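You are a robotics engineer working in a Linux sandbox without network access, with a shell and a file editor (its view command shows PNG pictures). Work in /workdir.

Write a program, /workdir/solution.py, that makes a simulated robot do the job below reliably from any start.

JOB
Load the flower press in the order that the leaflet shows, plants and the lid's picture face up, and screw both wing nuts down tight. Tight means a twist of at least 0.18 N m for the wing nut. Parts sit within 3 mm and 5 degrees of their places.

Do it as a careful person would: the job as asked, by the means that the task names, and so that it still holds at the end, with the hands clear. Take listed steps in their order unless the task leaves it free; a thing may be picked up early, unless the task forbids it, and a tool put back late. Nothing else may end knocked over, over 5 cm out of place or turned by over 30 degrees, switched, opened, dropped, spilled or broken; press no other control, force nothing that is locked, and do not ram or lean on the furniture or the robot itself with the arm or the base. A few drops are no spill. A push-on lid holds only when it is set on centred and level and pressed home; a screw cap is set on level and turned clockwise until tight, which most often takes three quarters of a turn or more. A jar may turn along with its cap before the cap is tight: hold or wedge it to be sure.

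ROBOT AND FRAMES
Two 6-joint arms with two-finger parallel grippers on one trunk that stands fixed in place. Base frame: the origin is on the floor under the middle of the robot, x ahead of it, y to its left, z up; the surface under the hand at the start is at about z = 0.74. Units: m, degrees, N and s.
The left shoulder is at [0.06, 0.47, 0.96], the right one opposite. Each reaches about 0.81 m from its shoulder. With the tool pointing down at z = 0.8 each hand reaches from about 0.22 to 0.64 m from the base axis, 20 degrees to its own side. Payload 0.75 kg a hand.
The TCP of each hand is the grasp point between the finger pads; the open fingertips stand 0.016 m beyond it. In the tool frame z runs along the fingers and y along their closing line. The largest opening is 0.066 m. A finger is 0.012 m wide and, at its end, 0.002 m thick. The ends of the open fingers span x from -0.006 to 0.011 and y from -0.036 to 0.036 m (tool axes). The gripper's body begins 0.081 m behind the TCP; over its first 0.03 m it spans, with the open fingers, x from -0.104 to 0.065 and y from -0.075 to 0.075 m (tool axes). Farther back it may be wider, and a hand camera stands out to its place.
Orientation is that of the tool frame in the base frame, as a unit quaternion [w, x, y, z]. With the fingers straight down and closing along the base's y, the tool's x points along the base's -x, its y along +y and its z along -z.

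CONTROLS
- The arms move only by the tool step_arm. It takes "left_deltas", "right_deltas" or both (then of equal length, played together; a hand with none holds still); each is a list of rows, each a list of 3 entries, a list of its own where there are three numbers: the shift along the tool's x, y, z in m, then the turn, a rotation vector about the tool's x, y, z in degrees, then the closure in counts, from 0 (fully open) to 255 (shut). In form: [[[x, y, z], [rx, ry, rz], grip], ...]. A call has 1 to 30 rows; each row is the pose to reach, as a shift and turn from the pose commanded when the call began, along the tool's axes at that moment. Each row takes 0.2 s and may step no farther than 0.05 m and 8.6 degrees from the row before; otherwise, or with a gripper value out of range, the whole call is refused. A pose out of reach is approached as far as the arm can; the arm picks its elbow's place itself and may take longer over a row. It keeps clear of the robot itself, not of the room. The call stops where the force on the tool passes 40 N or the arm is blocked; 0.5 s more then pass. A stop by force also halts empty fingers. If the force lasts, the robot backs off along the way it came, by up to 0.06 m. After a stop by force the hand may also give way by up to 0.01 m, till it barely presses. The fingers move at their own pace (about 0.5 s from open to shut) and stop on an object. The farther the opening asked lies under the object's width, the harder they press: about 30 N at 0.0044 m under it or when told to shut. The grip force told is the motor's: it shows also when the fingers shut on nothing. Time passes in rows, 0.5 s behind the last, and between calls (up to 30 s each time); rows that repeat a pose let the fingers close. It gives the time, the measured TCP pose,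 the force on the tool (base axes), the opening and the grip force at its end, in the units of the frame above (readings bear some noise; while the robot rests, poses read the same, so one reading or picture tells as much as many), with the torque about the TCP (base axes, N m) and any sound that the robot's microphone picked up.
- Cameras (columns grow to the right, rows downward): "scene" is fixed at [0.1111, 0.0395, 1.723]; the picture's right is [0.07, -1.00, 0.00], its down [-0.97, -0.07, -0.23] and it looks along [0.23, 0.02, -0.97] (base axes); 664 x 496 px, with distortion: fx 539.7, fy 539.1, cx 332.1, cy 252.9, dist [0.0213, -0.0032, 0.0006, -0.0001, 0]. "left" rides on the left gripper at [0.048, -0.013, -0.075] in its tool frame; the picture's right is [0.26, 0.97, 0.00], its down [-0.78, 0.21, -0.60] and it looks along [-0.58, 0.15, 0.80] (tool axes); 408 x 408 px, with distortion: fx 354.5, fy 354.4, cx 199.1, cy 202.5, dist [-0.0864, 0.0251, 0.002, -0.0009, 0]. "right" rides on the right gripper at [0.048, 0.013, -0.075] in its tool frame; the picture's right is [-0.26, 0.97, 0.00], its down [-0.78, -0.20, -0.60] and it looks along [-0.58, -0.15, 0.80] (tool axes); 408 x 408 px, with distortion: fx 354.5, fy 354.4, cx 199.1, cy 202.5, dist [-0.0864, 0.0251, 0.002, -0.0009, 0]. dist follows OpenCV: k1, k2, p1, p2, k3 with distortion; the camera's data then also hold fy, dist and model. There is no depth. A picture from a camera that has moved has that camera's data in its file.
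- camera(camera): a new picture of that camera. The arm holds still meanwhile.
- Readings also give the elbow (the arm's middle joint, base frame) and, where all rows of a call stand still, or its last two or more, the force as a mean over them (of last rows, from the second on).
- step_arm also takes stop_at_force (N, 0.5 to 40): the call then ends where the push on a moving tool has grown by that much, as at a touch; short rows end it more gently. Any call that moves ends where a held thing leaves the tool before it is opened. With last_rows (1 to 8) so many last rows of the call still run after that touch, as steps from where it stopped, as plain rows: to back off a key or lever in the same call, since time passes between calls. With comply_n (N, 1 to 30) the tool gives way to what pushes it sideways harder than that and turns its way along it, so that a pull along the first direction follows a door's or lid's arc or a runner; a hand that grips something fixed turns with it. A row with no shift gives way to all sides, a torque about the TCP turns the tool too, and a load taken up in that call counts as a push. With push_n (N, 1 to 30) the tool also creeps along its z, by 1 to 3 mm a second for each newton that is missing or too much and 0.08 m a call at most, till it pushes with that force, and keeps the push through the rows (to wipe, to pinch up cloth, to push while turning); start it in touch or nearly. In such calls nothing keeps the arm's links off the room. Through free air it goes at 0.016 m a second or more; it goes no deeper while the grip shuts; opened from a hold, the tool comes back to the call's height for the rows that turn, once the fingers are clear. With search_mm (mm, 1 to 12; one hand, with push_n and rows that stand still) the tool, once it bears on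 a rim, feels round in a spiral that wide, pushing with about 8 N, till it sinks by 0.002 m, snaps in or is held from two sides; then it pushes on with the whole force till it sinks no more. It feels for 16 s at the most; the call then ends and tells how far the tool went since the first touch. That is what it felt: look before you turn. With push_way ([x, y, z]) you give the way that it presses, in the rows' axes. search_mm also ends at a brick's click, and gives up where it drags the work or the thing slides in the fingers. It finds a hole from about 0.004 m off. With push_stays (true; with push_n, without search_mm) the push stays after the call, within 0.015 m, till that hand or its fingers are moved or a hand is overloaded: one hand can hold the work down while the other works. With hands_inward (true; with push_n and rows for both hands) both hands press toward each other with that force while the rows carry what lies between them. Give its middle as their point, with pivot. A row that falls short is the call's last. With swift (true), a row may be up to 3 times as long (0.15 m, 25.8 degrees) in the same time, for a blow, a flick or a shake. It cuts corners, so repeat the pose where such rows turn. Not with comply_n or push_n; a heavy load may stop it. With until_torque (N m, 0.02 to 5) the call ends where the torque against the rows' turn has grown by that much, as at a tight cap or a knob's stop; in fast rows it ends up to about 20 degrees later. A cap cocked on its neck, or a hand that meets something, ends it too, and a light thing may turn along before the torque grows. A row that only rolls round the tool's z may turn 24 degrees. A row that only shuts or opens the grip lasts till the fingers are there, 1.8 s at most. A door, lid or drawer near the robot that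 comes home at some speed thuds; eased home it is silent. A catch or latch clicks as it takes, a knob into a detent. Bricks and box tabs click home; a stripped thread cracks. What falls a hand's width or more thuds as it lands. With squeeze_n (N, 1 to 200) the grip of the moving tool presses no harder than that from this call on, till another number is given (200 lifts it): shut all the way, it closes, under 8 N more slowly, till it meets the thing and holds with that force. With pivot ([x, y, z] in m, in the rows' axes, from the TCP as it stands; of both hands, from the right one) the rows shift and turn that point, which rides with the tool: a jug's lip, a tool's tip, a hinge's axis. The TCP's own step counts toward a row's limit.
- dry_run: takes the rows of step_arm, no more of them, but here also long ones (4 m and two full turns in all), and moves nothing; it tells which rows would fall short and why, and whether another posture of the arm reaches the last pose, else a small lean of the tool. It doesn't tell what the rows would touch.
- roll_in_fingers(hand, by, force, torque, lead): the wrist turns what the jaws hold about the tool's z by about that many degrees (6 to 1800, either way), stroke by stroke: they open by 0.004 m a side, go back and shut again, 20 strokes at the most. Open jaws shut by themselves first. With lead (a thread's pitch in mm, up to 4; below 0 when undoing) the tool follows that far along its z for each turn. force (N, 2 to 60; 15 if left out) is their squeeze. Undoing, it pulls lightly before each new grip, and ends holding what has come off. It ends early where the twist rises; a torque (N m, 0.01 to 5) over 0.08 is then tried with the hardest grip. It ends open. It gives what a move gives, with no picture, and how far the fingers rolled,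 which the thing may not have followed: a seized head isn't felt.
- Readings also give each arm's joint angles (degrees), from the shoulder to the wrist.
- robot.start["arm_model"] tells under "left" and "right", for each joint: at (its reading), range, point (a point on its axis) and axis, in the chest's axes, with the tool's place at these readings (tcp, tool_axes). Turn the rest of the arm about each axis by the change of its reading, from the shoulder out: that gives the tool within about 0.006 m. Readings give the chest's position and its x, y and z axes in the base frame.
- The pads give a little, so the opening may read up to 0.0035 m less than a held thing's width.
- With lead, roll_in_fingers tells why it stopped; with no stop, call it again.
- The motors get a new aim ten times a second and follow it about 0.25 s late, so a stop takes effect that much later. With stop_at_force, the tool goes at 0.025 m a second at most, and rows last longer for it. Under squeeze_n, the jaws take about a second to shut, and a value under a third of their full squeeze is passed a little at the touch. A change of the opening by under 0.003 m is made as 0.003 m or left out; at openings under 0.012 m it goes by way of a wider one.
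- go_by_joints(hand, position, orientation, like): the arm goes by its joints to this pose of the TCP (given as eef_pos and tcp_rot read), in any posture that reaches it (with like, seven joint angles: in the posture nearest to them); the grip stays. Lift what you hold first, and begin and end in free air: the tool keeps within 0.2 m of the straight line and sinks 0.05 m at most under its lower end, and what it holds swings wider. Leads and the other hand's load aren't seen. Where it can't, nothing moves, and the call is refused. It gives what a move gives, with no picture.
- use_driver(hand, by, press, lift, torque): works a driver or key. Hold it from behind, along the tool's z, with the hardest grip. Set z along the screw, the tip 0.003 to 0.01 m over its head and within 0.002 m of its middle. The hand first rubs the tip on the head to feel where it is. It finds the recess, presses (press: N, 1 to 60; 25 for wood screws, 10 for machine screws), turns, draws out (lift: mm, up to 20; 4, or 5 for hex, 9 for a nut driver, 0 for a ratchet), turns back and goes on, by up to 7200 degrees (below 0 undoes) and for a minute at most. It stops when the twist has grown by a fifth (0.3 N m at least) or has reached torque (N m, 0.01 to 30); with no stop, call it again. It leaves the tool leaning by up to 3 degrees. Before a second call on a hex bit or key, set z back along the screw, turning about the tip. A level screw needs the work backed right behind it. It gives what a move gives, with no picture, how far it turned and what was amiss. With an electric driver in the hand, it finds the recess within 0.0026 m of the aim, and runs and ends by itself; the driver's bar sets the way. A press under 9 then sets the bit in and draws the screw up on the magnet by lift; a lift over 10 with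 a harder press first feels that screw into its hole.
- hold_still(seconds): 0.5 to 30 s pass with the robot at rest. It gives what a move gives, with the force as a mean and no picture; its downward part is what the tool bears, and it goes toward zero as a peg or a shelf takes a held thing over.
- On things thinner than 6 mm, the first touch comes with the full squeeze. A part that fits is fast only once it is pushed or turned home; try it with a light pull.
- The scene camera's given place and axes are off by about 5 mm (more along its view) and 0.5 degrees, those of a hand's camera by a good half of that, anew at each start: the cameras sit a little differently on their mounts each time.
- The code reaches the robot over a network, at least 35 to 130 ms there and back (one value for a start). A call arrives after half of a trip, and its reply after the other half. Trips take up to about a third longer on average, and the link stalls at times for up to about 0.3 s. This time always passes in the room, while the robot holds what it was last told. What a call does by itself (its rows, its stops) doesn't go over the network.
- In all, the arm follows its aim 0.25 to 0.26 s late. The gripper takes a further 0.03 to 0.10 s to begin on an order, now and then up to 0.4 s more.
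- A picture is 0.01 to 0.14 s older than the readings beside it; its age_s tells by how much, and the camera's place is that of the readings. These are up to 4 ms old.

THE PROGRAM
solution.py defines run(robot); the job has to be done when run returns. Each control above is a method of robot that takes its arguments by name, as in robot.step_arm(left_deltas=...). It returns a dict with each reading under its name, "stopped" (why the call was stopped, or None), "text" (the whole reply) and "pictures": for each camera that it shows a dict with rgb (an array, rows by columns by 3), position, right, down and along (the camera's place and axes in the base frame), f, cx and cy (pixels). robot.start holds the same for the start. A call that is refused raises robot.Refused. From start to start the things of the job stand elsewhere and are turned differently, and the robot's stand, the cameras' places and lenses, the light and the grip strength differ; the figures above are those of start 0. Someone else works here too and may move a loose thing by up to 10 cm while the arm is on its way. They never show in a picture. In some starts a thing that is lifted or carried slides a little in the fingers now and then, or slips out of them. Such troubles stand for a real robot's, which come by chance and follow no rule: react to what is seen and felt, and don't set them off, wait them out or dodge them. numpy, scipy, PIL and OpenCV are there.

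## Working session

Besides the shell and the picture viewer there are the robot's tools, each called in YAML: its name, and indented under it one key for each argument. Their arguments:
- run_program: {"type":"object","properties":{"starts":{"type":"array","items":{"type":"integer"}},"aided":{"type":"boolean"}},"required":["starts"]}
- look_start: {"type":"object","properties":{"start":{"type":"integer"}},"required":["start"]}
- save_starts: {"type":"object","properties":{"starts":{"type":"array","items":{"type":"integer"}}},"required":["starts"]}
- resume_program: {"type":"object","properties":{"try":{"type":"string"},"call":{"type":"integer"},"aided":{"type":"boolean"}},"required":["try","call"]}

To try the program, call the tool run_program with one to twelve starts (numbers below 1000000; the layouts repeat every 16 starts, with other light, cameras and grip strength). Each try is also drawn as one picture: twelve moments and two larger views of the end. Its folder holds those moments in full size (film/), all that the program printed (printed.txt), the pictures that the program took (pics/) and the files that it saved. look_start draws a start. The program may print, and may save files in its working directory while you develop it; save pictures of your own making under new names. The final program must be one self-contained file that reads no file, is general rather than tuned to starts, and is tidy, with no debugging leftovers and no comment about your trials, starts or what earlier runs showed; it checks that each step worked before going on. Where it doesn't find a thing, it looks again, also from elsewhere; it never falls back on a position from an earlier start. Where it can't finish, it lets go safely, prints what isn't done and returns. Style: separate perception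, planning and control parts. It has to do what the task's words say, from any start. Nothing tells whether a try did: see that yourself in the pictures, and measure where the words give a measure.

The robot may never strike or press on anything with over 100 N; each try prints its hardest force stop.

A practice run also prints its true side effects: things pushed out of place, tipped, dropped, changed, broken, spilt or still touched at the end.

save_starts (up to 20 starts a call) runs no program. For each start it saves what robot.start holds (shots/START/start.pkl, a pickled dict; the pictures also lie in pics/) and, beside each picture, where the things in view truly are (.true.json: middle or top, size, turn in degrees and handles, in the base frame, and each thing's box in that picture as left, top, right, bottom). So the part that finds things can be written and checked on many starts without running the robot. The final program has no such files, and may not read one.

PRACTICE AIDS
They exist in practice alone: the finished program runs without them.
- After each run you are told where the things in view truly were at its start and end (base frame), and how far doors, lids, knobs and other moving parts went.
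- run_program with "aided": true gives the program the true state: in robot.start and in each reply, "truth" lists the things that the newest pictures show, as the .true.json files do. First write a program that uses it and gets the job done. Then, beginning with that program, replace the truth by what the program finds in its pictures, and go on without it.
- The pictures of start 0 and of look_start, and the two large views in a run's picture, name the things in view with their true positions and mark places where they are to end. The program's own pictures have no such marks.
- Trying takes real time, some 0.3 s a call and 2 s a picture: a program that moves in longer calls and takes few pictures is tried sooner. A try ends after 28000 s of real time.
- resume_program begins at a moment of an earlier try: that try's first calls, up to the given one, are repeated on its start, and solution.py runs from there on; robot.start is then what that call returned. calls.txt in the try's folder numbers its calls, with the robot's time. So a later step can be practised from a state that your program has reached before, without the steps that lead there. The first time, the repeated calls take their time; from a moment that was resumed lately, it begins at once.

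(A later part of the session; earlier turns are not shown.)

```bash
cd /workdir; cat src/30_find.py src/40_scene.py
```

```text
# ======================================================================================================
# Perception II: finding things anywhere in pictures
# ======================================================================================================

# A colour is log(red / green), log(blue / green) and log(brightness), against the board's; then its tolerances
PALETTE = {"board": ((0, 0, 0), (0.06, 0.06, 0.4)),
           "table": ((-0.16, -0.28, 0.45), (0.06, 0.08, 0.35)),
           "wood": ((0.32, -0.63, 0.22), (0.08, 0.16, 0.33)),
           "white": ((0.04, -0.18, 0.95), (0.09, 0.15, 0.33)),
           "leaf": ((-0.23, -0.56, 0.42), (0.14, 0.22, 0.4)),
           "teal": ((-0.30, -0.21, 0.58), (0.11, 0.08, 0.38)),
           "petal": ((0.6, 0.6, 0.1), (0.45, 0.45, 0.55))}
USUAL_BOARD_COLOUR = np.array([-0.02, 0.08, 4.33])
RED = len(PALETTE)


def grid(x, y, step, z=0.0):
    """Points over a level oblong, in rows along y and columns along x."""
    columns, rows = np.meshgrid(np.arange(x[0], x[1] + step / 2, step), np.arange(y[0], y[1] + step / 2, step))
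    return np.dstack([columns, rows, np.full(rows.shape, z)])


class Pattern:
    """Patches of points in a thing's frame, each with a colour and how much that colour there speaks for the thing."""

    def __init__(self, *patches):
        self.points = np.vstack([points for points, _, _ in patches])
        self.colours = np.concatenate([np.full(len(p), list(PALETTE).index(colour)) for p, colour, _ in patches])
        self.weights = np.concatenate([np.full(len(p), weight / len(p)) for p, _, weight in patches])


def beside(shape, distance, every=2):
    """Points at a distance outside a slab's rim."""
    return (shape.points + distance * shape.normals)[shape.edge < 4][::every]


def plate_pattern(kind):
    shape = PLATES.get(kind, BASE)
    points = np.r_[grid((-0.063, 0.063), (-0.014, 0.014), 0.007).reshape(-1, 3), beside(shape, -0.004)]
    x, y = points[:, :2].T / MM
    if kind == "fern":
        outside = np.maximum(np.abs(y) - 19 * (65 - x) / 120, -55 - x)
    else:
        outside = np.min([np.hypot(x - flower, y) for flower in (-42, 0, 42)], 0) - 17
    ground, figure = {"pansy": ("white", "petal"), "fern": ("white", "leaf"), "lid": ("teal", "white")}.get(
        kind, ("wood", "wood"))
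    return Pattern((points[outside > 4], ground, 0.6), (points[outside < -3], figure, 0.4),
                   (beside(shape, 0.005), ground, -0.4))


PATTERNS = {kind: plate_pattern(kind) for kind in list(PLATES) + ["base"]}
PATTERNS["kit"] = Pattern((apply(BOARD_PLACE, beside(BOARD, -0.008, 1)), "board", 0.6),
                          (apply(BOARD_PLACE, beside(BOARD, 0.008, 1)), "board", -0.6),
                          (beside(BASE, -0.006), "wood", 0.4), (beside(BASE, 0.008), "wood", -0.3))


class Sight:
    """A picture from a place that is taken as known: how like each colour its pixels are, where nothing hides them."""

    def __init__(self, view, screens):
        camera = view.camera.pose()
        self.view, self.screens, self.to_camera = copy.copy(view), screens, inverse(camera)
        self.view.camera = Thing(view.camera.belief, camera)
        pixels = grid((2, view.size[0] - 2), (2, view.size[1] - 2), 4)[..., :2]
        ground = self.view.on_level(pixels, REST_Z)
        clear = ~hidden(screens, camera[:3, 3], ground, 4 * MM)
        self.clear = cv2.resize(np.float32(clear.reshape(pixels.shape[:2])), view.size.tolist())
        self.clear[[0, -1]] = self.clear[:, [0, -1]] = 0
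        distances = np.linalg.norm(ground - camera[:3, 3], axis=1)
        smooth = cv2.GaussianBlur(view.image, (0, 0), 0.002 * view.focal[0] / np.percentile(distances, 25))
        red, green, blue = np.moveaxis(np.log(smooth + 8), -1, 0)
        colours = np.dstack([red - green, blue - green, (red + green + blue) / 3])
        on_table = clear & (np.linalg.norm(ground[:, :2] - WORK_MIDDLE, axis=1) < 0.3)
        colours -= self._board_colour(view.sample(pixels, colours).reshape(-1, 3)[on_table])
        maps = [np.exp(-0.5 * np.square((colours - mean) / width).sum(2)) for mean, width in PALETTE.values()]
        self.maps = np.float32(np.dstack(maps + [redness(view.image)]) * self.clear[..., None])

    @staticmethod
    def _board_colour(colours):
        """The colour that this camera gives the board, judged from samples that are mostly of board and table."""
        means, widths = np.transpose([PALETTE["board"], PALETTE["table"]], (1, 0, 2))
        offsets, board = (colours[:, None] - means).reshape(-1, 3), USUAL_BOARD_COLOUR
        for slack in (2, 1.5, 1):
            weights = np.exp(-0.5 * np.square((offsets - board) / (slack * widths.mean(0))).sum(1))
            board = (weights @ offsets + 10 * board) / (weights.sum() + 10)
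        return board


def likeness(sights, points, colours):
    """How like these colours the points look, on average over the sights that show them."""
    total, seen = 0, 0
    for sight in sights:
        pixels = np.clip(sight.view.pixels(apply(sight.to_camera, points)) + 0.5, 0, sight.view.size - 1).astype(int)
        total = total + sight.maps[pixels[..., 1], pixels[..., 0], colours]
        seen = seen + sight.clear[pixels[..., 1], pixels[..., 0]]
    return total / np.maximum(seen, 1)


def rating(sights, pattern, poses):
    """From 0 to 1: how well a pattern agrees with the sights at each of the poses."""
    points = pattern.points @ poses[:, :3, :3].transpose(0, 2, 1) + poses[:, None, :3, 3]
    return likeness(sights, points, pattern.colours) @ pattern.weights


def scan(sights, pattern, area, yaws, count):
    """The level poses over a grid of points at which a pattern agrees best with the sights, well apart."""
    step = area[0, 1, 0] - area[0, 0, 0]
    charts = {colour: np.float32(likeness(sights, area, colour)) for colour in set(pattern.colours)}
    reach = int(np.linalg.norm(pattern.points, axis=1).max() / step) + 1
    responses = []
    for yaw in yaws:
        columns, rows = np.rint(apply(turn(z=yaw), pattern.points)[:, :2] / step).astype(int).T + reach
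        kernels = np.zeros((len(PALETTE), 2 * reach + 1, 2 * reach + 1), np.float32)
        np.add.at(kernels, (pattern.colours, rows, columns), pattern.weights)
        responses.append(sum(cv2.filter2D(chart, -1, kernels[colour], borderType=cv2.BORDER_CONSTANT)
                             for colour, chart in charts.items()))
    response, best_yaw, poses = np.max(responses, 0), np.argmax(responses, 0), []
    for _ in range(count):
        cell = np.unravel_index(response.argmax(), response.shape)
        poses.append(frame(origin=area[cell]) @ turn(z=yaws[best_yaw[cell]]))
        response[np.all(np.abs(apply(inverse(poses[-1]), area)[..., :2]) < (0.11, 0.04), -1)] = -1
    return poses


def seek(sights, pattern, pose, deviations, rng):
    """The pose near a given one at which a pattern agrees best with the sights, and how well it does."""
    def score(poses, _):
        surprise = np.square(twists_from(pose, poses) / (deviations + 1e-9)).sum(1)
        return rating(sights, pattern, poses) - 0.002 * surprise

    stages = ((0, 25, 0.5), (0, 15, 0.3), (0, 10, 0.2), (0, 6, 0.1), (0, 4, 0.05), (0, 1, 0))
    factor = np.diag(deviations)
    return anneal(score, scattered(np.tile(pose, (1200, 1, 1)), factor, rng), factor, stages, rng, population=400)


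def red_spots(sights, area):
    """The middles of the red patches over a grid of points that are large enough for a nut, the largest first."""
    chart = cv2.GaussianBlur(np.float32(likeness(sights, area, RED)), (0, 0), 0.007 / (area[0, 1, 0] - area[0, 0, 0]))
    spots = []
    while chart.max() > 0.12:
        near = np.linalg.norm(area - area[np.unravel_index(chart.argmax(), chart.shape)], axis=2) < 0.028
        spots.append(chart[near] @ area[near] / chart[near].sum())
        chart[near] = 0
    return spots


class Silhouette:
    """The red patch around a spot of one sight, to be compared with nut poses."""

    SIZE = 72

    def __init__(self, sight, spot):
        self.view, self.to_camera = sight.view, sight.to_camera
        self.step = self.view.focal[0] * 0.080 / max(apply(self.to_camera, spot)[2], 0.05) / self.SIZE
        self.corner = self.view.project(spot) - self.step * (self.SIZE - 1) / 2
        pixels = self.corner + self.step * grid((0, self.SIZE - 1), (0, self.SIZE - 1), 1)[..., :2]
        behind = hidden(sight.screens, inverse(self.to_camera)[:3, 3], self.view.on_level(pixels, spot[2]))
        self.clear = (self.view.shows(pixels) & ~behind.reshape(pixels.shape[:2])) * 1.0
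        self.red = redness(self.view.sample(pixels)) * self.clear

    def overlap(self, pose):
        """Intersection and union of the patch and a nut at this pose."""
        mask = np.zeros(self.red.shape, np.uint8)
        for solid in NUT.solids:
            corners = (self.view.pixels(apply(self.to_camera @ pose, solid.corners)) - self.corner) / self.step
            cv2.fillConvexPoly(mask, cv2.convexHull((corners * 16).astype(np.int32)), 1, shift=4)
        common = (mask * self.red).sum()
        return common, (mask * self.clear).sum() + self.red.sum() - common


def seek_nut(sights, poses, deviations, rng):
    """The pose of a nut, starting from some guesses, that best explains its red patches, and how well it does."""
    patches = [Silhouette(sight, apply(poses[0], NUT.middle)) for sight in sights]
    patches = [patch for patch in patches if patch.clear.any()]
    centred = frame(origin=-NUT.middle)

    def score(candidates, _):
        counts = np.array([np.sum([(0, 1)] + [p.overlap(pose @ centred) for p in patches], 0) for pose in candidates])
        return counts[:, 0] / counts[:, 1]

    stages = ((0, 20, 1.0), (0, 15, 0.7), (0, 10, 0.5), (0, 6, 0.3), (0, 4, 0.2), (0, 1, 0))
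    pose, match = anneal(score, np.array(poses) @ inverse(centred), np.diag(deviations), stages, rng, population=240)
    return pose @ centred, match


def find_nut(sights, spot, rng):
    """The pose of a nut with its middle near a spot, and how well it explains the sights.

    Standing, lying and upside down are searched apart, as their silhouettes can be much alike.
    """
    found = []
    for attitudes in ([(0, 0)], [(118, 0), (96, 11), (96, -11), (60, 0)], [(140, 0), (180, 0)]):
        guesses = [frame(origin=spot) @ turn(z=yaw * DEG) @ turn(x=tilt * DEG) @ turn(z=roll * DEG)
                   @ frame(origin=-NUT.middle) for tilt, roll in attitudes for yaw in range(0, 360, 15)]
        found.append(seek_nut(sights, guesses, spread(3, 9), rng))
    return max(found, key=lambda entry: entry[1])


# ======================================================================================================
# Perception III: the scene as a whole
# ======================================================================================================

SEATED = spread((0.6, 0.6, 0.2), (0.1, 0.1, 0.4))  # the play of a plate on the stack


class Scene:
    """The robot's hands and cameras, the kit, and the plates and nuts, all in one belief."""

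    def __init__(self, start):
        self.belief, self.rng = Belief(), np.random.default_rng(0)
        self.hands = {}
        self.cameras = {"scene": Thing(self.belief, picture_pose(start["pictures"]["scene"]), spread(8, 0.6))}
        for side in SIDES:
            kinematics = Kinematics(start["arm_model"][side], np.array(start["chest position"]))
            self.hands[side] = Hand(self.belief, kinematics, kinematics.read(start, side))
            self.cameras[side] = self._hand_camera(side, start)
        self.board, self.base, self.fixtures, self.pieces = None, None, [], []
        self.stack, self.tight = [], []

    def _hand_camera(self, side, start):
        """A hand's camera, placed in the tool frame by where it sees its own fingers."""
        camera = Thing(self.belief, CAMERA_MOUNTS[side], spread((2.2, 1.6, 4), 0.3))
        fingers = Thing(self.belief, np.eye(4), shape=Fingers(side, start[side + "_finger_gap"]))
        fit = Fit(View(start["pictures"][side], camera), [fingers], list, (25, 15, 8, 4, 3, 2, 2))
        fit.keep() if fit.share()[0] > 0.4 else fit.undo()
        camera.holder = self.hands[side]
        return camera

    def kit(self):
        """The kit's frame: the place of the base on the board."""
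        return self.board.pose() @ inverse(BOARD_PLACE)

    def loose(self, *kinds):
        return [thing for thing in self.pieces if thing.kind in kinds and not thing.holder]

    def held(self, side):
        return [thing for thing in self.pieces if thing.holder is self.hands[side]]

    def mounted(self):
        return [thing for thing in self.pieces if thing.kind == "nut" and thing.holder is self.base]

    def press(self):
        return [self.base] + self.stack + self.mounted()

    def top(self):
        return (self.stack or [self.base])[-1]

    def marks(self):
        """What the press is known by: its base, and its top plate unless that is a card, which looks like the base."""
        return [self.base] + [plate for plate in self.stack[-1:] if plate.kind != "card"]

    def stack_height(self):
        return sum(plate.shape.thickness for plate in self.stack)

    def nut_on(self, bolt):
        """The nut that sits on a bolt, or None."""
        return next((nut for nut in self.mounted() if nut.local()[0, 3] * HOLES[bolt, 0] > 0), None)

    def slabs(self, ignore=()):
        return [(thing.shape, thing.pose()) for thing in self.fixtures + self.pieces
                if thing.kind != "nut" and not thing.carried() and thing not in ignore]

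    def screens(self, hands=True):
        """Everything that can hide something, with its owner."""
        things = [thing for thing in self.fixtures + self.pieces if thing is not self.board]
        return ([(thing, part) for thing in things for part in thing.parts()]
                + [(None, part) for hand in self.hands.values() if hands for part in hand.parts()])

    def sight(self, view):
        leaflet = [(LEAFLET, self.kit())] if self.board else []
        return Sight(view, leaflet + [part for hand in self.hands.values() for part in hand.parts()])

    def vague(self, camera):
        return np.sqrt(np.diag(self.belief.doubt(camera))[3:].max()) > 0.5 * DEG

    def register(self, view, without=()):
        """Correct the belief by a picture. Gives the fit, or None where the picture agrees too little with it.

        A plate or nut that is not where it was believed to be is left out, so that it misleads nothing else.
        """
        unseen = set(self.stack).difference(self.marks()).union(without)
        things = [thing for thing in self.fixtures + self.pieces if thing not in unseen]
        landmarks = [thing for thing in things if thing.kind not in ("rest", "nut") and not thing.carried()]
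        near = view.camera.pose()[2, 3] < TABLE_Z + 0.2
        reaches = (14, 8, 5, 3, 2) if near else (8, 5, 3, 2, 1.5)
        for search in [True] if self.vague(view.camera) else [False, True]:
            guess = search_camera(view, landmarks, self.rng) if search else None
            fit = Fit(view, things, self.screens, reaches, guess)
            lost = [thing for thing in things if thing in self.pieces + [self.base]
                    and fit.support[thing][0] < 0.3 * fit.support[thing][1] - 3]
            if 0 < len(lost) <= 3:
                fit.undo()
                fit = Fit(view, [thing for thing in things if thing not in lost], self.screens, reaches, guess)
            share, count = fit.share()
            if share > 0.45 and count > 25:
                fit.keep()
                return fit
            fit.undo()
        return None

    def find_kit(self, view):
        """Look for the board with the base on it. Tells whether it was found."""
        sights, area = [self.sight(view)], grid((0.1, 0.9), (-0.6, 0.7), 0.005, BASE_Z)
        pose = scan(sights, PATTERNS["kit"], area, np.arange(-135, -44, 3) * DEG, 1)[0]
        pose, match = seek(sights, PATTERNS["kit"], pose, spread((4, 4, 0), (0, 0, 1.5)), self.rng)
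        if match < 0.35:
            return False
        self.board = Thing(self.belief, pose @ BOARD_PLACE, spread((20, 20, 0), (0, 0, 3)), shape=BOARD, kind="board")
        on_board = inverse(BOARD_PLACE)
        self.base = Thing(self.belief, on_board, spread((0.2, 0.2, 0.05), (0.02, 0.02, 0.1)), self.board, BASE, "base")
        self.fixtures = [self.board, self.base]
        self.fixtures += [Thing(self.belief, on_board @ place, None, self.board, REST, "rest") for place in REST_PLACES]
        Fit(sights[0].view, self.fixtures[:2], self.screens, (4, 3, 2))
        for thing in self.fixtures[:2]:
            thing.anchor, self.belief.mean[thing.own] = thing.local(), 0
        return True

    def _area(self):
        middle = self.board.pose()[:2, 3]
        return grid(middle[0] + np.array([-0.3, 0.3]), middle[1] + np.array([-0.42, 0.42]), 0.004, REST_Z + 0.003)

    def _add(self, kind, pose, deviations):
        self.pieces.append(Thing(self.belief, pose, deviations, shape=PLATES.get(kind, NUT), kind=kind))
        return self.pieces[-1]

    def _fit_to(self, sights, things):
        """Fit the outlines of some things to sights. Gives the share of them that was found."""
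        counts = np.array([0, 1])
        for sight in sights if things else ():
            screens = [(None, part) for part in sight.screens]
            fit = Fit(sight.view, things, lambda: screens + self.screens(hands=False), (4, 3, 2, 1.5))
            fit.keep()
            counts += np.sum(list(fit.support.values()), 0)
        return counts[0] / counts[1]

    def find_press(self, sights):
        """Put the press where its top is seen, near where it was. Tells whether it is seen."""
        top = self.marks()[-1]
        for reach in (1, 4):
            deviations = reach * spread((10, 10, 0), (0, 0, 7))
            pose, match = seek(sights, PATTERNS[top.kind], top.pose(), deviations, self.rng)
            if match > 0.5:
                self.move_press(pose @ inverse(top.pose()) @ self.base.pose(), 2)
                self._fit_to(sights, self.marks())
                return True
        return False

    def move_press(self, pose, doubt):
        """Take the press as standing on the board at about this pose, within a doubt in millimetres."""
        level = shift(*pose[:2, 3], BASE_Z) @ turn(z=heading(pose))
        self.base.put(level, spread((doubt, doubt, 0.05), (0.02, 0.02, 0.7 * doubt)), self.board)

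    def find_plates(self, sights):
        """Find afresh the plates that are not yet counted to the stack."""
        self.pieces = [thing for thing in self.pieces if thing in self.stack or thing.kind == "nut"]
        wanted, plates = LEAFLET_ORDER[len(self.stack):], []
        for kind in dict.fromkeys(wanted):
            found = sorted(self._candidates(sights, kind, wanted.count(kind) + 1), key=lambda entry: -entry[0])
            plates += [plate for _, plate in found[:wanted.count(kind)]]
        self.pieces += plates
        self._fit_to(sights, plates)
        for plate in plates:
            self._settle(plate)

    def _candidates(self, sights, kind, count):
        """Plates of a kind that both colours and edges speak for, each with its merit."""
        shape, guesses = PLATES[kind], []
        seat = self.base.pose() @ shift(z=self.stack_height() + shape.thickness)
        for pose in scan(sights, PATTERNS[kind], self._area(), np.arange(0, 360, 8) * DEG, count):
            over_press = np.linalg.norm((pose - seat)[:2, 3]) < 0.04
            pose[2, 3] = seat[2, 3] + 0.010 if over_press else REST_Z + shape.thickness
            pose, match = seek(sights, PATTERNS[kind], pose, spread((5, 5, 16 if over_press else 6), 5), self.rng)
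            backward = kind != "fern" and pose[:3, 0] @ seat[:3, 0] < 0
            guesses.append((pose @ turn(z=np.pi * backward), spread(3, 3), match, over_press))
        if kind == LEAFLET_ORDER[len(self.stack)]:
            guesses.append((seat, SEATED, rating(sights, PATTERNS[kind], seat[None])[0], True))
        found, best_over_press = [], []
        for pose, deviations, match, over_press in guesses:
            if match > 0.45:
                plate = Thing(self.belief, pose, deviations, shape=shape, kind=kind)
                share = self._fit_to(sights, [plate])
                underside = apply(raised(plate.pose(), -shape.thickness), shape.border)
                sunk = (floor(self.slabs(), underside) - underside[:, 2]).max()
                if share > (0.6 if over_press else 0.4) and sunk < (0.003 if over_press else 0.010):
                    (best_over_press if over_press else found).append((match + share - 0.3 * over_press, plate))
        return found + sorted(best_over_press, key=lambda entry: entry[0])[-1:]

    def find_resting_plates(self, sight):
        """Find the plates that lie squarely on rests. One sight is enough for that, as their height is known."""
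        for place in REST_PLACES:
            options = [(kind, self.kit() @ place @ shift(z=PLATES[kind].thickness)) for kind in PLATES]
            found = [(kind, *seek([sight], PATTERNS[kind], pose, spread((4, 4, 0), (0, 0, 3)), self.rng))
                     for kind, pose in options]
            kind, pose, match = max(found, key=lambda entry: entry[2])
            if match > 0.65:
                self._add(kind, pose, spread((5, 5, 0.3), (0.3, 0.2, 2)))

    def _settle(self, plate):
        """A plate that is seen to lie about level on the table, the board or a rest, does so exactly."""
        pose = plate.pose()
        under = floor(self.slabs(self.pieces), apply(pose, np.r_[plate.shape.border, ring(0.005, 4)])).max()
        height = under + plate.shape.thickness
        if abs(pose[2, 3] - height) < 2.5 * MM and slant(pose) < 3.5 * DEG and under < REST_Z + MM:
            plate.put(shift(*pose[:2, 3], height) @ turn(z=heading(pose)), spread((2, 2, 0.4), (0.3, 0.2, 1)))
        else:
            plate.put(pose, spread(2, (3, 3, 1.5)))

    def seat(self, plate):
        """Count a plate to the stack if it is the next one and lies flat on the stack. Tells whether it does."""
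        local, height = inverse(self.base.pose()) @ plate.pose(), self.stack_height() + plate.shape.thickness
        place = shift(z=height) @ turn(z=np.pi * (local[0, 0] < 0))
        seated = (plate.kind == LEAFLET_ORDER[len(self.stack)]
                  and np.abs(apply(local, HOLES) - apply(place, HOLES)).max() < 2.5 * MM)
        if seated:
            pose = self.base.pose() @ shift(*local[:2, 3], height) @ turn(z=heading(local))
            plate.put(pose, SEATED, self.base)
            self.stack.append(plate)
        return seated

    def find_nuts(self, sights):
        """Find afresh, and roughly, the nuts that are not yet tight."""
        self.pieces = [thing for thing in self.pieces if thing.kind != "nut" or thing in self.tight]
        area = self._area()
        area[..., 2] = floor(self.slabs(), area.reshape(-1, 3)).reshape(area.shape[:2]) + 0.008
        found = [find_nut(sights, spot, self.rng) for spot in red_spots(sights, area)[:4]]
        for pose, match in sorted(found, key=lambda entry: -entry[1]):
            others = [thing.pose()[:3, 3] for thing in self.pieces if thing.kind == "nut"]
            if match > 0.35 and len(others) < 2 and all(np.linalg.norm(pose[:3, 3] - other) > 0.025 for other in others):
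                self._add("nut", pose, spread(3, 15))

    def examine_nut(self, nut, sights):
        """Find from close sights just how a nut lies or stands. One that stands on a bolt belongs to the press."""
        pose, match = find_nut(sights, apply(nut.pose(), NUT.middle), self.rng)
        if match < 0.55:
            raise Trouble("a nut is not where it was")
        nut.put(pose, spread(1.2, 4))
        bolts = np.linalg.norm((apply(self.base.pose(), HOLES) - pose[:3, 3])[:, :2], axis=1)
        under = floor(self.slabs(), pose[None, :3, 3])[0]
        if slant(pose) < 15 * DEG and bolts.min() < 3 * MM:
            self.mount(nut, bolts.argmin(), pose)
        elif slant(pose) < 15 * DEG and abs(pose[2, 3] - under) < 2.5 * MM:
            nut.put(shift(*pose[:2, 3], under) @ turn(z=heading(pose)), spread((1, 1, 0.2), (0.3, 0.3, 3)))

    def mount(self, nut, bolt, pose):
        """Take a nut as standing on a bolt, with about the height and heading of a pose."""
        local = inverse(self.base.pose()) @ pose
        height = np.clip(local[2, 3], self.stack_height(), BOLT_Z - BASE_Z)
        nut.put(self.base.pose() @ shift(*HOLES[bolt, :2], height) @ turn(z=heading(local)),
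                spread((0.4, 0.4, 0.6), (0.6, 0.6, 4)), self.base)

    def follow(self, views, doubts):
        """Correct the poses of things that may have moved by these doubts; search for those that fit no picture."""
        for thing, deviations in doubts.items():
            thing.loosen(deviations)
        before = {thing: thing.local() for thing in doubts}
        lost = self._unconfirmed(doubts, views)
        for thing in lost:
            start = thing.holder.pose() @ before[thing] if thing.holder else before[thing]
            if not self._search(thing, start, [self.sight(view) for view in views]):
                raise Trouble("the %s is not where it was" % thing.kind)
        if lost:
            self._unconfirmed(lost, views)

    def _unconfirmed(self, things, views):
        """Register pictures, and give the things that some of them miss and none of them shows."""
        fits, lost = [self.register(view) for view in views], []
        for thing in things:
            shown = self.marks() + self.mounted() if thing is self.base else [thing]
            verdicts = [fit.verdict(part) if fit else False for fit in fits for part in shown]
            if False in verdicts and True not in verdicts:
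                lost.append(thing)
        return lost

    def _search(self, thing, start, sights):
        """Search for a thing near a pose. Tells whether it was found."""
        if thing is self.base:
            return self.find_press(sights)
        wide = spread(5, 10) if thing.carried() else spread((5, 5, 0.5), (1, 1, 6))
        if thing.kind == "nut":
            guesses = [start] + list(scattered(np.tile(start, (200, 1, 1)), np.diag(1.5 * wide), self.rng))
            pose, match = seek_nut(sights, guesses, 0.5 * wide, self.rng)
        else:
            pose, match = seek(sights, PATTERNS[thing.kind], start, wide, self.rng)
        if match > 0.55:
            thing.put(pose, 0.3 * wide, thing.holder)
        return match > 0.55
```

```bash
cd /workdir; cat src/50_plan.py src/55_plan_plates.py src/70_control.py
```

```text
# ======================================================================================================
# Planning I: room to move, ways through it and places to look from
# ======================================================================================================

TRUNK_SKIN = skin(TRUNK)


class Room:
    """What one arm has to keep clear of, as things stand. The other arm may be given a planned posture."""

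    def __init__(self, scene, side, ignore=(), other_q=None, other_arm=True):
        self.scene, self.side, self.hand, self.ignore = scene, side, scene.hands[side], ignore
        self.load = [(solid, thing.local()) for thing in scene.held(side) for solid in thing.shape.solids]
        other = scene.hands[OTHER[side]]
        self.other = other.parts(other_q) if other_arm else []
        self.other += [(solid, other.pose(other_q) @ thing.local())
                       for thing in scene.held(OTHER[side]) for solid in thing.shape.solids if other_arm]
        self.other_skin = skin(self.other) if other_arm else np.array([[0, 0, 9.0]])
        things = [thing for thing in scene.fixtures + scene.pieces if not thing.carried() and thing not in ignore]
        self.points = [np.array([[0, 0, 9.0]])]
        self.points += [apply(thing.pose(), thing.shape.rim) for thing in things if thing.kind != "board"]
        self.solids = [part for thing in things for part in thing.parts()]
        self.slabs = scene.slabs(ignore)
        self.leaflet = [(LEAFLET, scene.kit())] if scene.board else []
        if scene.base in things:
            self.points.append(skin([(bolt, scene.base.pose()) for bolt in BOLTS]))
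        self.points = np.vstack(self.points)

    def near_work(self, parts):
        """The gap between some parts and the table with what lies on it."""
        corners = np.vstack([apply(pose, solid.corners) for solid, pose in parts])
        return min(corners[:, 2].min() - TABLE_Z, clearance(self.solids, corners), clearance(parts, self.points))

    def fits(self, q, gap, fingers=MM):
        """Whether the hand can work at a posture: the fingers close to things, all else well clear."""
        parts = self.hand.parts(q, gap)
        return (self.near_trunk(q) > 0 and self.near_work(parts[:2]) > fingers and self.near_work(parts[2:]) > 0.006
                and self.near_rest(parts) > 0)

    def near_trunk(self, q):
        """The room that is left between the gripper and the robot's own trunk, as the robot reckons it."""
        parts = gripper_parts(self.hand.kinematics.forward(q), OPEN_GAP)
        return min(clearance(TRUNK, skin(parts)), clearance(parts, TRUNK_SKIN)) - 0.008

    def near_rest(self, parts):
        """The room that is left beyond a safe distance from the leaflet and the other arm."""
        points = skin(parts)
        gap = min(clearance(parts, self.other_skin), clearance(self.other, points)) - 0.02
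        return min(gap, clearance(self.leaflet, points) - 0.005)

    def gap(self, q):
        tool = self.hand.pose(q)
        parts = self.hand.parts(q) + [(solid, tool @ pose) for solid, pose in self.load]
        return min(self.near_work(parts), self.near_rest(parts), self.near_trunk(q))

    def straight(self, start, end):
        """The least gap on the way between two postures, along which all joints turn evenly."""
        count = int(np.abs(end - start).max() / (4 * DEG)) + 3
        return min(self.gap(q) for q in between(start, end, np.linspace(0, 1, count)[1:]))

    def route(self, goal, margin=0.02):
        """Postures to pass on the way to a goal, the goal included."""
        start, kinematics = self.hand.q, self.hand.kinematics
        margin = min(margin, self.gap(start) - MM, self.gap(goal) - MM)
        if self.straight(start, goal) > margin:
            return [goal]
        for attempt in range(60):
            stops = []
            for q in (start, goal):
                tool = self.hand.pose(q)
                inward = unit((kinematics.shoulder - tool[:3, 3]) * [1, 1, 0])
                size = 0.05 + 0.004 * attempt
                away = size * (UP * self.scene.rng.uniform(0.4, 1) + inward * self.scene.rng.uniform(0.1, 1))
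                stops.append(self.hand.posture(frame(origin=away + self.scene.rng.normal(0, size / 5, 3)) @ tool))
            if all(q is not None for q in stops):
                way = [start] + stops + [goal]
                if all(self.straight(a, b) > margin for a, b in zip(way, way[1:])):
                    return way[1:]
        raise Trouble("no free way for the %s arm" % self.side)


def camera_poses(target, distances, elevations):
    """Poses of an upright or rolled camera that looks at a target."""
    for distance, elevation, azimuth, roll in itertools.product(distances, elevations, range(-160, 161, 20),
                                                                (0, -45, 45)):
        yield (frame(origin=target) @ turn(z=azimuth * DEG) @ turn(y=(90 + elevation) * DEG)
               @ turn(z=(roll - 90) * DEG) @ shift(z=-distance))


def viewpoint(room, points, distances, elevations, liking=None):
    """A posture from which the hand's camera sees as many of the points as it can."""
    hand, mount = room.hand, room.scene.cameras[room.side].local()
    options = []
    for camera in camera_poses(points.mean(0), distances, elevations):
        tool = camera @ inverse(mount)
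        q = hand.posture(tool, margin=1.0)
        if q is not None:
            local = apply(inverse(camera), points)
            seen = np.all(np.abs(local[:, :2]) < 0.54 * local[:, 2:], 1)
            seen &= ~hidden(room.other + gripper_parts(tool, hand.gap)[:2], camera[:3, 3], points, 3 * MM)
            cost = np.linalg.norm(camera[:3, 3] - points.mean(0)) + 0.03 * np.linalg.norm(q - hand.q)
            options.append((seen.mean() - cost + (liking(camera) if liking else 0), q))
    for _, q in sorted(options, key=lambda option: -option[0]):
        if room.gap(q) > 0.018:
            return q
    return None


def survey_views(scene, side, scatter):
    """What a hand looks at in a survey, from what distances and elevations: its own half, the other, the middle."""
    own = -1 if side == "left" else 1
    views = [((0.13 * own, -0.05), (0.17, 0.17), (0.40, 0.45), (55, 65, 75)),
             ((-0.10 * own, -0.06), (0.15, 0.16), (0.40, 0.46, 0.52), (45, 55, 65)),
             ((0, -0.01), (0.11, 0.10), (0.28, 0.33), (50, 62))]
    for middle, size, distances, elevations in views:
        points = grid((-1, 1), (-1, 1), 0.5).reshape(-1, 3) * [*size, 0] + [*middle + scene.rng.normal(0, scatter, 2), 0]
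        yield apply(scene.kit(), points), distances, elevations


def watching_view(thing, pose):
    """What the other hand looks at while a thing is put on the bolts, and from what distances and elevations."""
    if thing.kind == "nut":
        return pose[:3, 3] + np.r_[ring(0.02, 8, 0.03), ring(0.02, 8)], (0.2, 0.25, 0.3, 0.36, 0.42), (25, 35, 45)
    base = shift(*pose[:2, 3], BASE_Z) @ turn(z=heading(pose))
    return np.r_[apply(pose, thing.shape.points), apply(base, BASE.points)], (0.24, 0.29, 0.34, 0.4), (35, 45, 58)


def parking_posture(scene, side):
    """A posture away from the work, in which the arm hides least of it from the scene camera."""
    hand, sign = scene.hands[side], 1 if side == "left" else -1
    middle = scene.board.pose()[:2, 3] if scene.board else WORK_MIDDLE
    work = grid((-0.2, 0.2), (-0.3, 0.3), 0.05, BOARD_Z).reshape(-1, 3) + [*middle, 0]
    tools = [shift(0.22, 0.47 * sign, 1.0) @ DOWN, shift(0.05, 0.22 * sign, 1.0) @ turn(z=-sign * np.pi / 2) @ DOWN]
    postures = [hand.kinematics.posture(tool) for tool in tools]
    hides = [hidden(hand.parts(q), scene.cameras["scene"].anchor[:3, 3], work).mean() for q in postures]
    return postures[int(hides[1] < hides[0] - 0.04)]


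# ======================================================================================================
# Planning II: which plate to move, where to, and how to hold it
# ======================================================================================================

class Grip:
    """A way to hold a thing: the hand, the tool's pose in the thing's frame, where the thing is to go, its width."""

    def __init__(self, side, tool, goal=None, width=PLATE_WIDTH, cost=0.0):
        self.side, self.tool, self.goal, self.width, self.cost = side, tool, goal, width, cost


def plate_grips(shape):
    """Tool poses across a plate's width, each with its cost. A lean or a place off the middle gives reach."""
    thick = shape.thickness > 0.008
    depths = [(0.010, 0), (0.007, 1), (0.004, 4)] if thick else [
        (shape.thickness + extra, cost) for extra, cost in ((0.004, 0), (0.002, 1.5), (-0.0002, 5))]
    for lean, offset, half_turn, (depth, cost) in itertools.product(range(-48, 49, 8), range(-60, 61, 15),
                                                                    (0, np.pi), depths):
        tip = shift(offset * MM, 0, 0.0058 * abs(np.sin(lean * DEG)) - depth)
        yield (cost + (lean / 28) ** 2 + (offset / (30 if thick else 45)) ** 2,
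               tip @ turn(y=lean * DEG) @ turn(z=half_turn) @ DOWN @ frame(origin=-FINGERTIP))


def working_postures(hand, tool, height=0.05):
    """The postures at a pose and above it, or None if one of them is out of reach."""
    low = hand.posture(tool, margin=0.6)
    high = None if low is None else hand.posture(raised(tool, height), margin=0.0)
    return None if high is None else (low, high)


def plan_carry(scene, plate, goals, start=None, ignore=()):
    """The best grip with which one hand takes a plate to one of the goals, or None."""
    options, start = [], plate.pose() if start is None else start
    for side, hand in scene.hands.items():
        for cost, tool in plate_grips(plate.shape):
            picking = working_postures(hand, start @ tool)
            for goal in goals if picking else ():
                placing = working_postures(hand, raised(goal @ tool, 0.006))
                if placing:
                    strain = 0.5 * hand.kinematics.strain(picking[0]) + 1.5 * hand.kinematics.strain(placing[0])
                    options.append((Grip(side, tool, goal, cost=cost + strain), picking, placing))
    rooms = {side: Room(scene, side, ignore=[plate, *ignore], other_arm=False) for side in SIDES}
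    for grip, picking, placing in sorted(options, key=lambda option: option[0].cost):
        room = rooms[grip.side]
        on_surface = apply(grip.tool, FINGERTIP)[2] > -plate.shape.thickness and plate.shape.thickness < 0.008
        if (room.fits(picking[0], OPEN_GAP, -0.7 * MM if on_surface else MM) and room.fits(picking[1], OPEN_GAP)
                and room.fits(placing[0], OPEN_GAP, 0)):
            return grip
    return None


def plan_load(scene, plate, start=None):
    """The grip that takes a plate onto the stack. Blotters keep their direction; cards and the lid have none."""
    seat = scene.base.pose() @ shift(z=scene.stack_height() + plate.shape.thickness)
    return plan_carry(scene, plate, [seat] + [seat @ turn(z=np.pi)] * (plate.kind in ("card", "lid")), start)


def intruders(scene, shape, pose, margin=0.0):
    """The loose things that stand over the top face of a slab or a margin around it, the highest first."""
    found = []
    for thing in scene.loose("nut", *PLATES):
        points = apply(inverse(pose) @ thing.pose(), thing.shape.rim)
        over = np.all(np.abs(points[:, :2]) < np.array([shape.length, shape.width]) / 2 + margin, 1)
        if np.any(points[over, 2] > MM):
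            found.append(thing)
    return sorted(found, key=lambda thing: -thing.pose()[2, 3])


def on_rest(scene, plate):
    """Whether a plate lies squarely on one of the rests."""
    offs = [inverse(scene.kit() @ place) @ plate.pose() for place in REST_PLACES]
    return any(np.abs(off[:2, 3]).max() < 0.012 and abs(off[0, 0]) > np.cos(8 * DEG)
               and abs(off[2, 3] - plate.shape.thickness) < 1.5 * MM for off in offs)


def plan_put_aside(scene, plate):
    """The grip that takes a plate to a free rest from which it can be loaded later, or None."""
    plans = []
    for place in REST_PLACES:
        rest = scene.kit() @ place
        there = np.linalg.norm((rest - plate.pose())[:2, 3]) < 0.01 and slant(plate.pose()) < DEG
        press = apply(inverse(rest) @ scene.base.pose(), BASE.rim)
        taken = (set(intruders(scene, plate.shape, raised(rest, -0.012), 0.008)) - {plate}
                 or np.all(np.abs(press[:, :2]) < (0.095, 0.042), 1).any())
        for half_turn in () if there or taken else (0, np.pi):
            goal = rest @ shift(z=plate.shape.thickness) @ turn(z=half_turn)
            first = plan_carry(scene, plate, [goal])
            second = first and plan_load(scene, plate, goal)
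            if second:
                plans.append((first.cost + second.cost, first))
    return min(plans, key=lambda plan: plan[0])[1] if plans else None


# ======================================================================================================
# Control: moving soft arms, and taking pictures
# ======================================================================================================

class Arm:
    """Drives one arm so that its readings come to wanted values, in spite of sag and friction."""

    FRICTION = np.array([0.25, 0.7, 0.45, 0.15, 0.2, 0.25]) * DEG
    SAG = np.array([0, -0.146, -0.18, 0, 0, 0]) * DEG  # for each N m of load
    ROWS = 24

    def __init__(self, rig, side):
        self.rig, self.side, self.hand = rig, side, rig.scene.hands[side]
        self.kinematics = self.hand.kinematics
        self.closure, self.bias = 0, np.zeros(6)
        self.command = self.kinematics.forward(self.hand.q)

    def _lead(self, q, way):
        return self.SAG * self.kinematics.load(q) + self.FRICTION * way + self.bias

    def send(self, poses, **options):
        """One call through these commanded poses."""
        steps = [inverse(self.command) @ pose for pose in poses]
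        rows = [[step[:3, 3].round(6).tolist(), np.degrees(rotation_vector(step[:3, :3])).round(4).tolist(),
                 self.closure] for step in steps]
        reply = self.rig.call("step_arm", **{self.side + "_deltas": rows}, **options)
        self.command = poses[-1]
        if reply["stopped"]:
            self.command, self.bias = self.kinematics.forward(self.hand.q), np.zeros(6)
            raise Stopped("the %s arm was %s" % (self.side, reply["stopped"]))
        if "out of reach" in reply["text"]:
            self.command = self.kinematics.forward(self.hand.q + self._lead(self.hand.q, 0))
            raise Trouble("the %s arm fell short of a pose" % self.side)

    def play(self, poses, **options):
        """Go through commanded poses, with steps put in where they lie far apart, and come to rest."""
        rows, before = [], self.command
        for pose in poses:
            step = twist_to(pose, before)
            count = int(max(np.linalg.norm(step[:3]) / 0.045, np.linalg.norm(step[3:]) / (8 * DEG))) + 1
            rows += [nudged(before, step * i / count) for i in range(1, count + 1)]
            before = pose
        rows.append(before)
        for first in range(0, len(rows), self.ROWS):
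            self.send(rows[first:first + self.ROWS], **options)

    def follow(self, path, learn=True, **options):
        """Go through postures, and learn from where the arm comes to rest.

        A joint that has to turn is led by its friction; one that has not is left slack, so that it sticks.
        """
        poses, before, way = [], self.hand.q, np.zeros(6)
        for q in path:
            way = np.clip(way + (q - before) / (0.02 * DEG), -1, 1)
            poses.append(self.kinematics.forward(q + self._lead(q, way)))
            before = q
        self.play(poses, **options)
        if learn:
            short = np.clip(before - self.hand.q, -3 * DEG, 3 * DEG)
            self.bias += np.where(np.abs(short) > self.FRICTION, 0.8, 0.45) * short

    def sweep(self, stops):
        """Go to postures in turn, with all joints turning evenly."""
        path, start = [], self.hand.q
        for end in stops:
            length = np.linalg.norm(self.kinematics.forward(end)[:3, 3] - self.kinematics.forward(start)[:3, 3])
            path += list(between(start, end, eased(2 + max(length / 0.025, np.linalg.norm(end - start) / (5 * DEG)))))
            start = end
        self.follow(path)

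    def travel(self, goal):
        """Go to a posture by a free way."""
        self.sweep(Room(self.rig.scene, self.side).route(goal))

    def postures(self, tools):
        path = [self.hand.posture(tool, margin=-1.0) for tool in tools]
        if any(q is None for q in path):
            raise Trouble("the %s arm cannot reach" % self.side)
        return path

    def go_to(self, tool):
        """Take the tool to a true pose by a free way."""
        self.travel(self.postures([tool])[0])

    def move(self, tool, pace=0.008):
        """Take the tool straight to a true pose, by about pace metres a row."""
        start = self.hand.pose()
        step = twist_to(tool, start)
        count = 1 + max(np.linalg.norm(step[:3]) / pace, np.linalg.norm(step[3:]) / (4 * DEG))
        self.follow(self.postures([nudged(start, step * share) for share in eased(count)]))

    def settle(self, tool, within=1.2 * MM):
        """Go slowly to a true pose nearby, and again while friction leaves the tool short of it."""
        for _ in range(4):
            self.move(tool, 0.003)
            error = twist_to(tool, self.hand.pose())
            if np.linalg.norm(error[:3]) < within and np.linalg.norm(error[3:]) < 2 * DEG:
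                return

    def rise(self, height=0.05):
        """Take the tool up, and toward the shoulder as far as its reach asks for that."""
        tool = self.hand.pose()
        inward = unit((self.kinematics.shoulder - tool[:3, 3]) * [1, 1, 0])
        goals = [frame(origin=height * (UP + share * inward)) @ tool for share in (0, 0.1, 0.3, 0.6)]
        self.move(next((goal for goal in goals if self.hand.posture(goal, margin=-0.5) is not None), goals[-1]))

    def swing(self, angle, end, rate, push=0.0, **options):
        """Turn the tool clockwise about the upright through the fingertips, while they go to an end point.

        With a push, the tool is told to stand that much lower than it can.
        """
        start, end = raised(self.hand.pose(), -push), end - push * UP
        pivot, count = apply(start, FINGERTIP), int(abs(angle) / rate) + 1
        self.follow(self.postures([frame(origin=pivot + (end - pivot) * share) @ turn(z=-angle * share)
                                   @ frame(origin=-pivot) @ start for share in np.arange(1, count + 1) / count]),
                    learn=False, **options)

    def roll(self, angle):
        """Turn the command clockwise about the upright through the fingertips, and come to rest."""
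        pivot = apply(self.command, FINGERTIP)
        axis = self.as_commanded(np.r_[0, 0, 0, -UP])[3:]
        self.send([frame(origin=pivot) @ turn(*axis * angle) @ frame(origin=-pivot) @ self.command] * 3)

    def twist(self):
        """The torque with which the work resists a clockwise turn, the wrist's friction included."""
        return self.rig.reply[self.side + "_ft_torque"][2]

    def as_commanded(self, twist):
        """The change of the command that truly moves the tool by this twist."""
        q = self.hand.q
        true = self.kinematics.jacobian(self.hand.true_joints(q))
        return self.kinematics.jacobian(q) @ np.linalg.solve(true, twist)

    def slide(self, offset, pace=0.004, **options):
        """Shift the command without turning it, which disturbs the arm least."""
        step = np.r_[self.as_commanded(np.r_[offset, 0, 0, 0])[:3], 0, 0, 0]
        self.play([nudged(self.command, step * share) for share in eased(1 + np.linalg.norm(offset) / pace)], **options)

    def home_in(self, tool, points, within=0.35 * MM):
        """Come down on a true pose until some points of the tool frame stand right over their places.

        Friction leaves the joints the same way behind after the same approach, so each approach corrects the last.
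        """
        outward = unit((tool[:3, 3] - self.kinematics.shoulder) * [1, 1, 0])
        aside = 0.005 * outward + 0.009 * np.cross(UP, outward)
        approach = [aside + 0.016 * UP] * 2 + [0.4 * aside + 0.016 * UP] + [h * UP for h in (0.016, 0.012, 0.007, 0.003, 0.001, 0)]
        for attempt in range(10):
            error = twist_to(tool, self.hand.pose())
            misses = apply(tool, points) - apply(self.hand.pose(), points)
            if attempt and np.linalg.norm(misses[:, :2], axis=1).max() < within * (1 + 0.1 * attempt) \
                    and np.abs(misses[:, 2]).max() < 0.0015 * (1 + 0.1 * attempt):
                return
            turning = np.abs(misses - misses.mean(0)).max(0) > np.array([0.5, 0.5, 2.5]) * within
            if not turning.any() and np.linalg.norm(error[3:]) < DEG:
                error = np.r_[misses.mean(0), 0, 0, 0]
            change = self.as_commanded(error * (1.0 if np.abs(misses).max() > 1.5 * MM else 0.65))
            goal = nudged(self.command, change * (1 if error[3:].any() else [1, 1, 1, 0, 0, 0]))
            if error[3:].any():
                self.play([raised(self.command, 0.012), raised(goal, 0.016)])
            self.play([frame(origin=offset) @ goal for offset in [0.012 * UP] + approach])

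    def set_gap(self, gap, squeeze=200):
        """Open or shut the fingers; with a gap of 0 they hold what they meet with this force."""
        self.closure = int(np.clip(round((OPEN_GAP - gap) / (0.2615 * MM)), 0, 255))
        self.send([self.command] * 3, squeeze_n=squeeze)


def eased(count):
    """Shares of a way, for about that many rows that start and end gently."""
    shares = np.arange(1, int(count) + 1) / int(count)
    return shares * shares * (3 - 2 * shares)


class Rig:
    """The robot: passes calls on and keeps the scene's hands in step with the readings."""

    def __init__(self, robot):
        self.robot, self.scene, self.reply = robot, Scene(robot.start), robot.start
        self.arms = {side: Arm(self, side) for side in SIDES}

    def call(self, name, **arguments):
        try:
            self.reply = getattr(self.robot, name)(**arguments)
        except self.robot.Refused as refusal:
            raise Trouble("%s was refused: %s" % (name, refusal))
        for side, hand in self.scene.hands.items():
            hand.moved_to(hand.kinematics.read(self.reply, side), self.reply[side + "_finger_gap"])
        return self.reply

    def view(self, name):
        return View(self.robot.camera(camera=name)["pictures"][name], self.scene.cameras[name])

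    def look(self, name, **options):
        return self.scene.register(self.view(name), **options)
```

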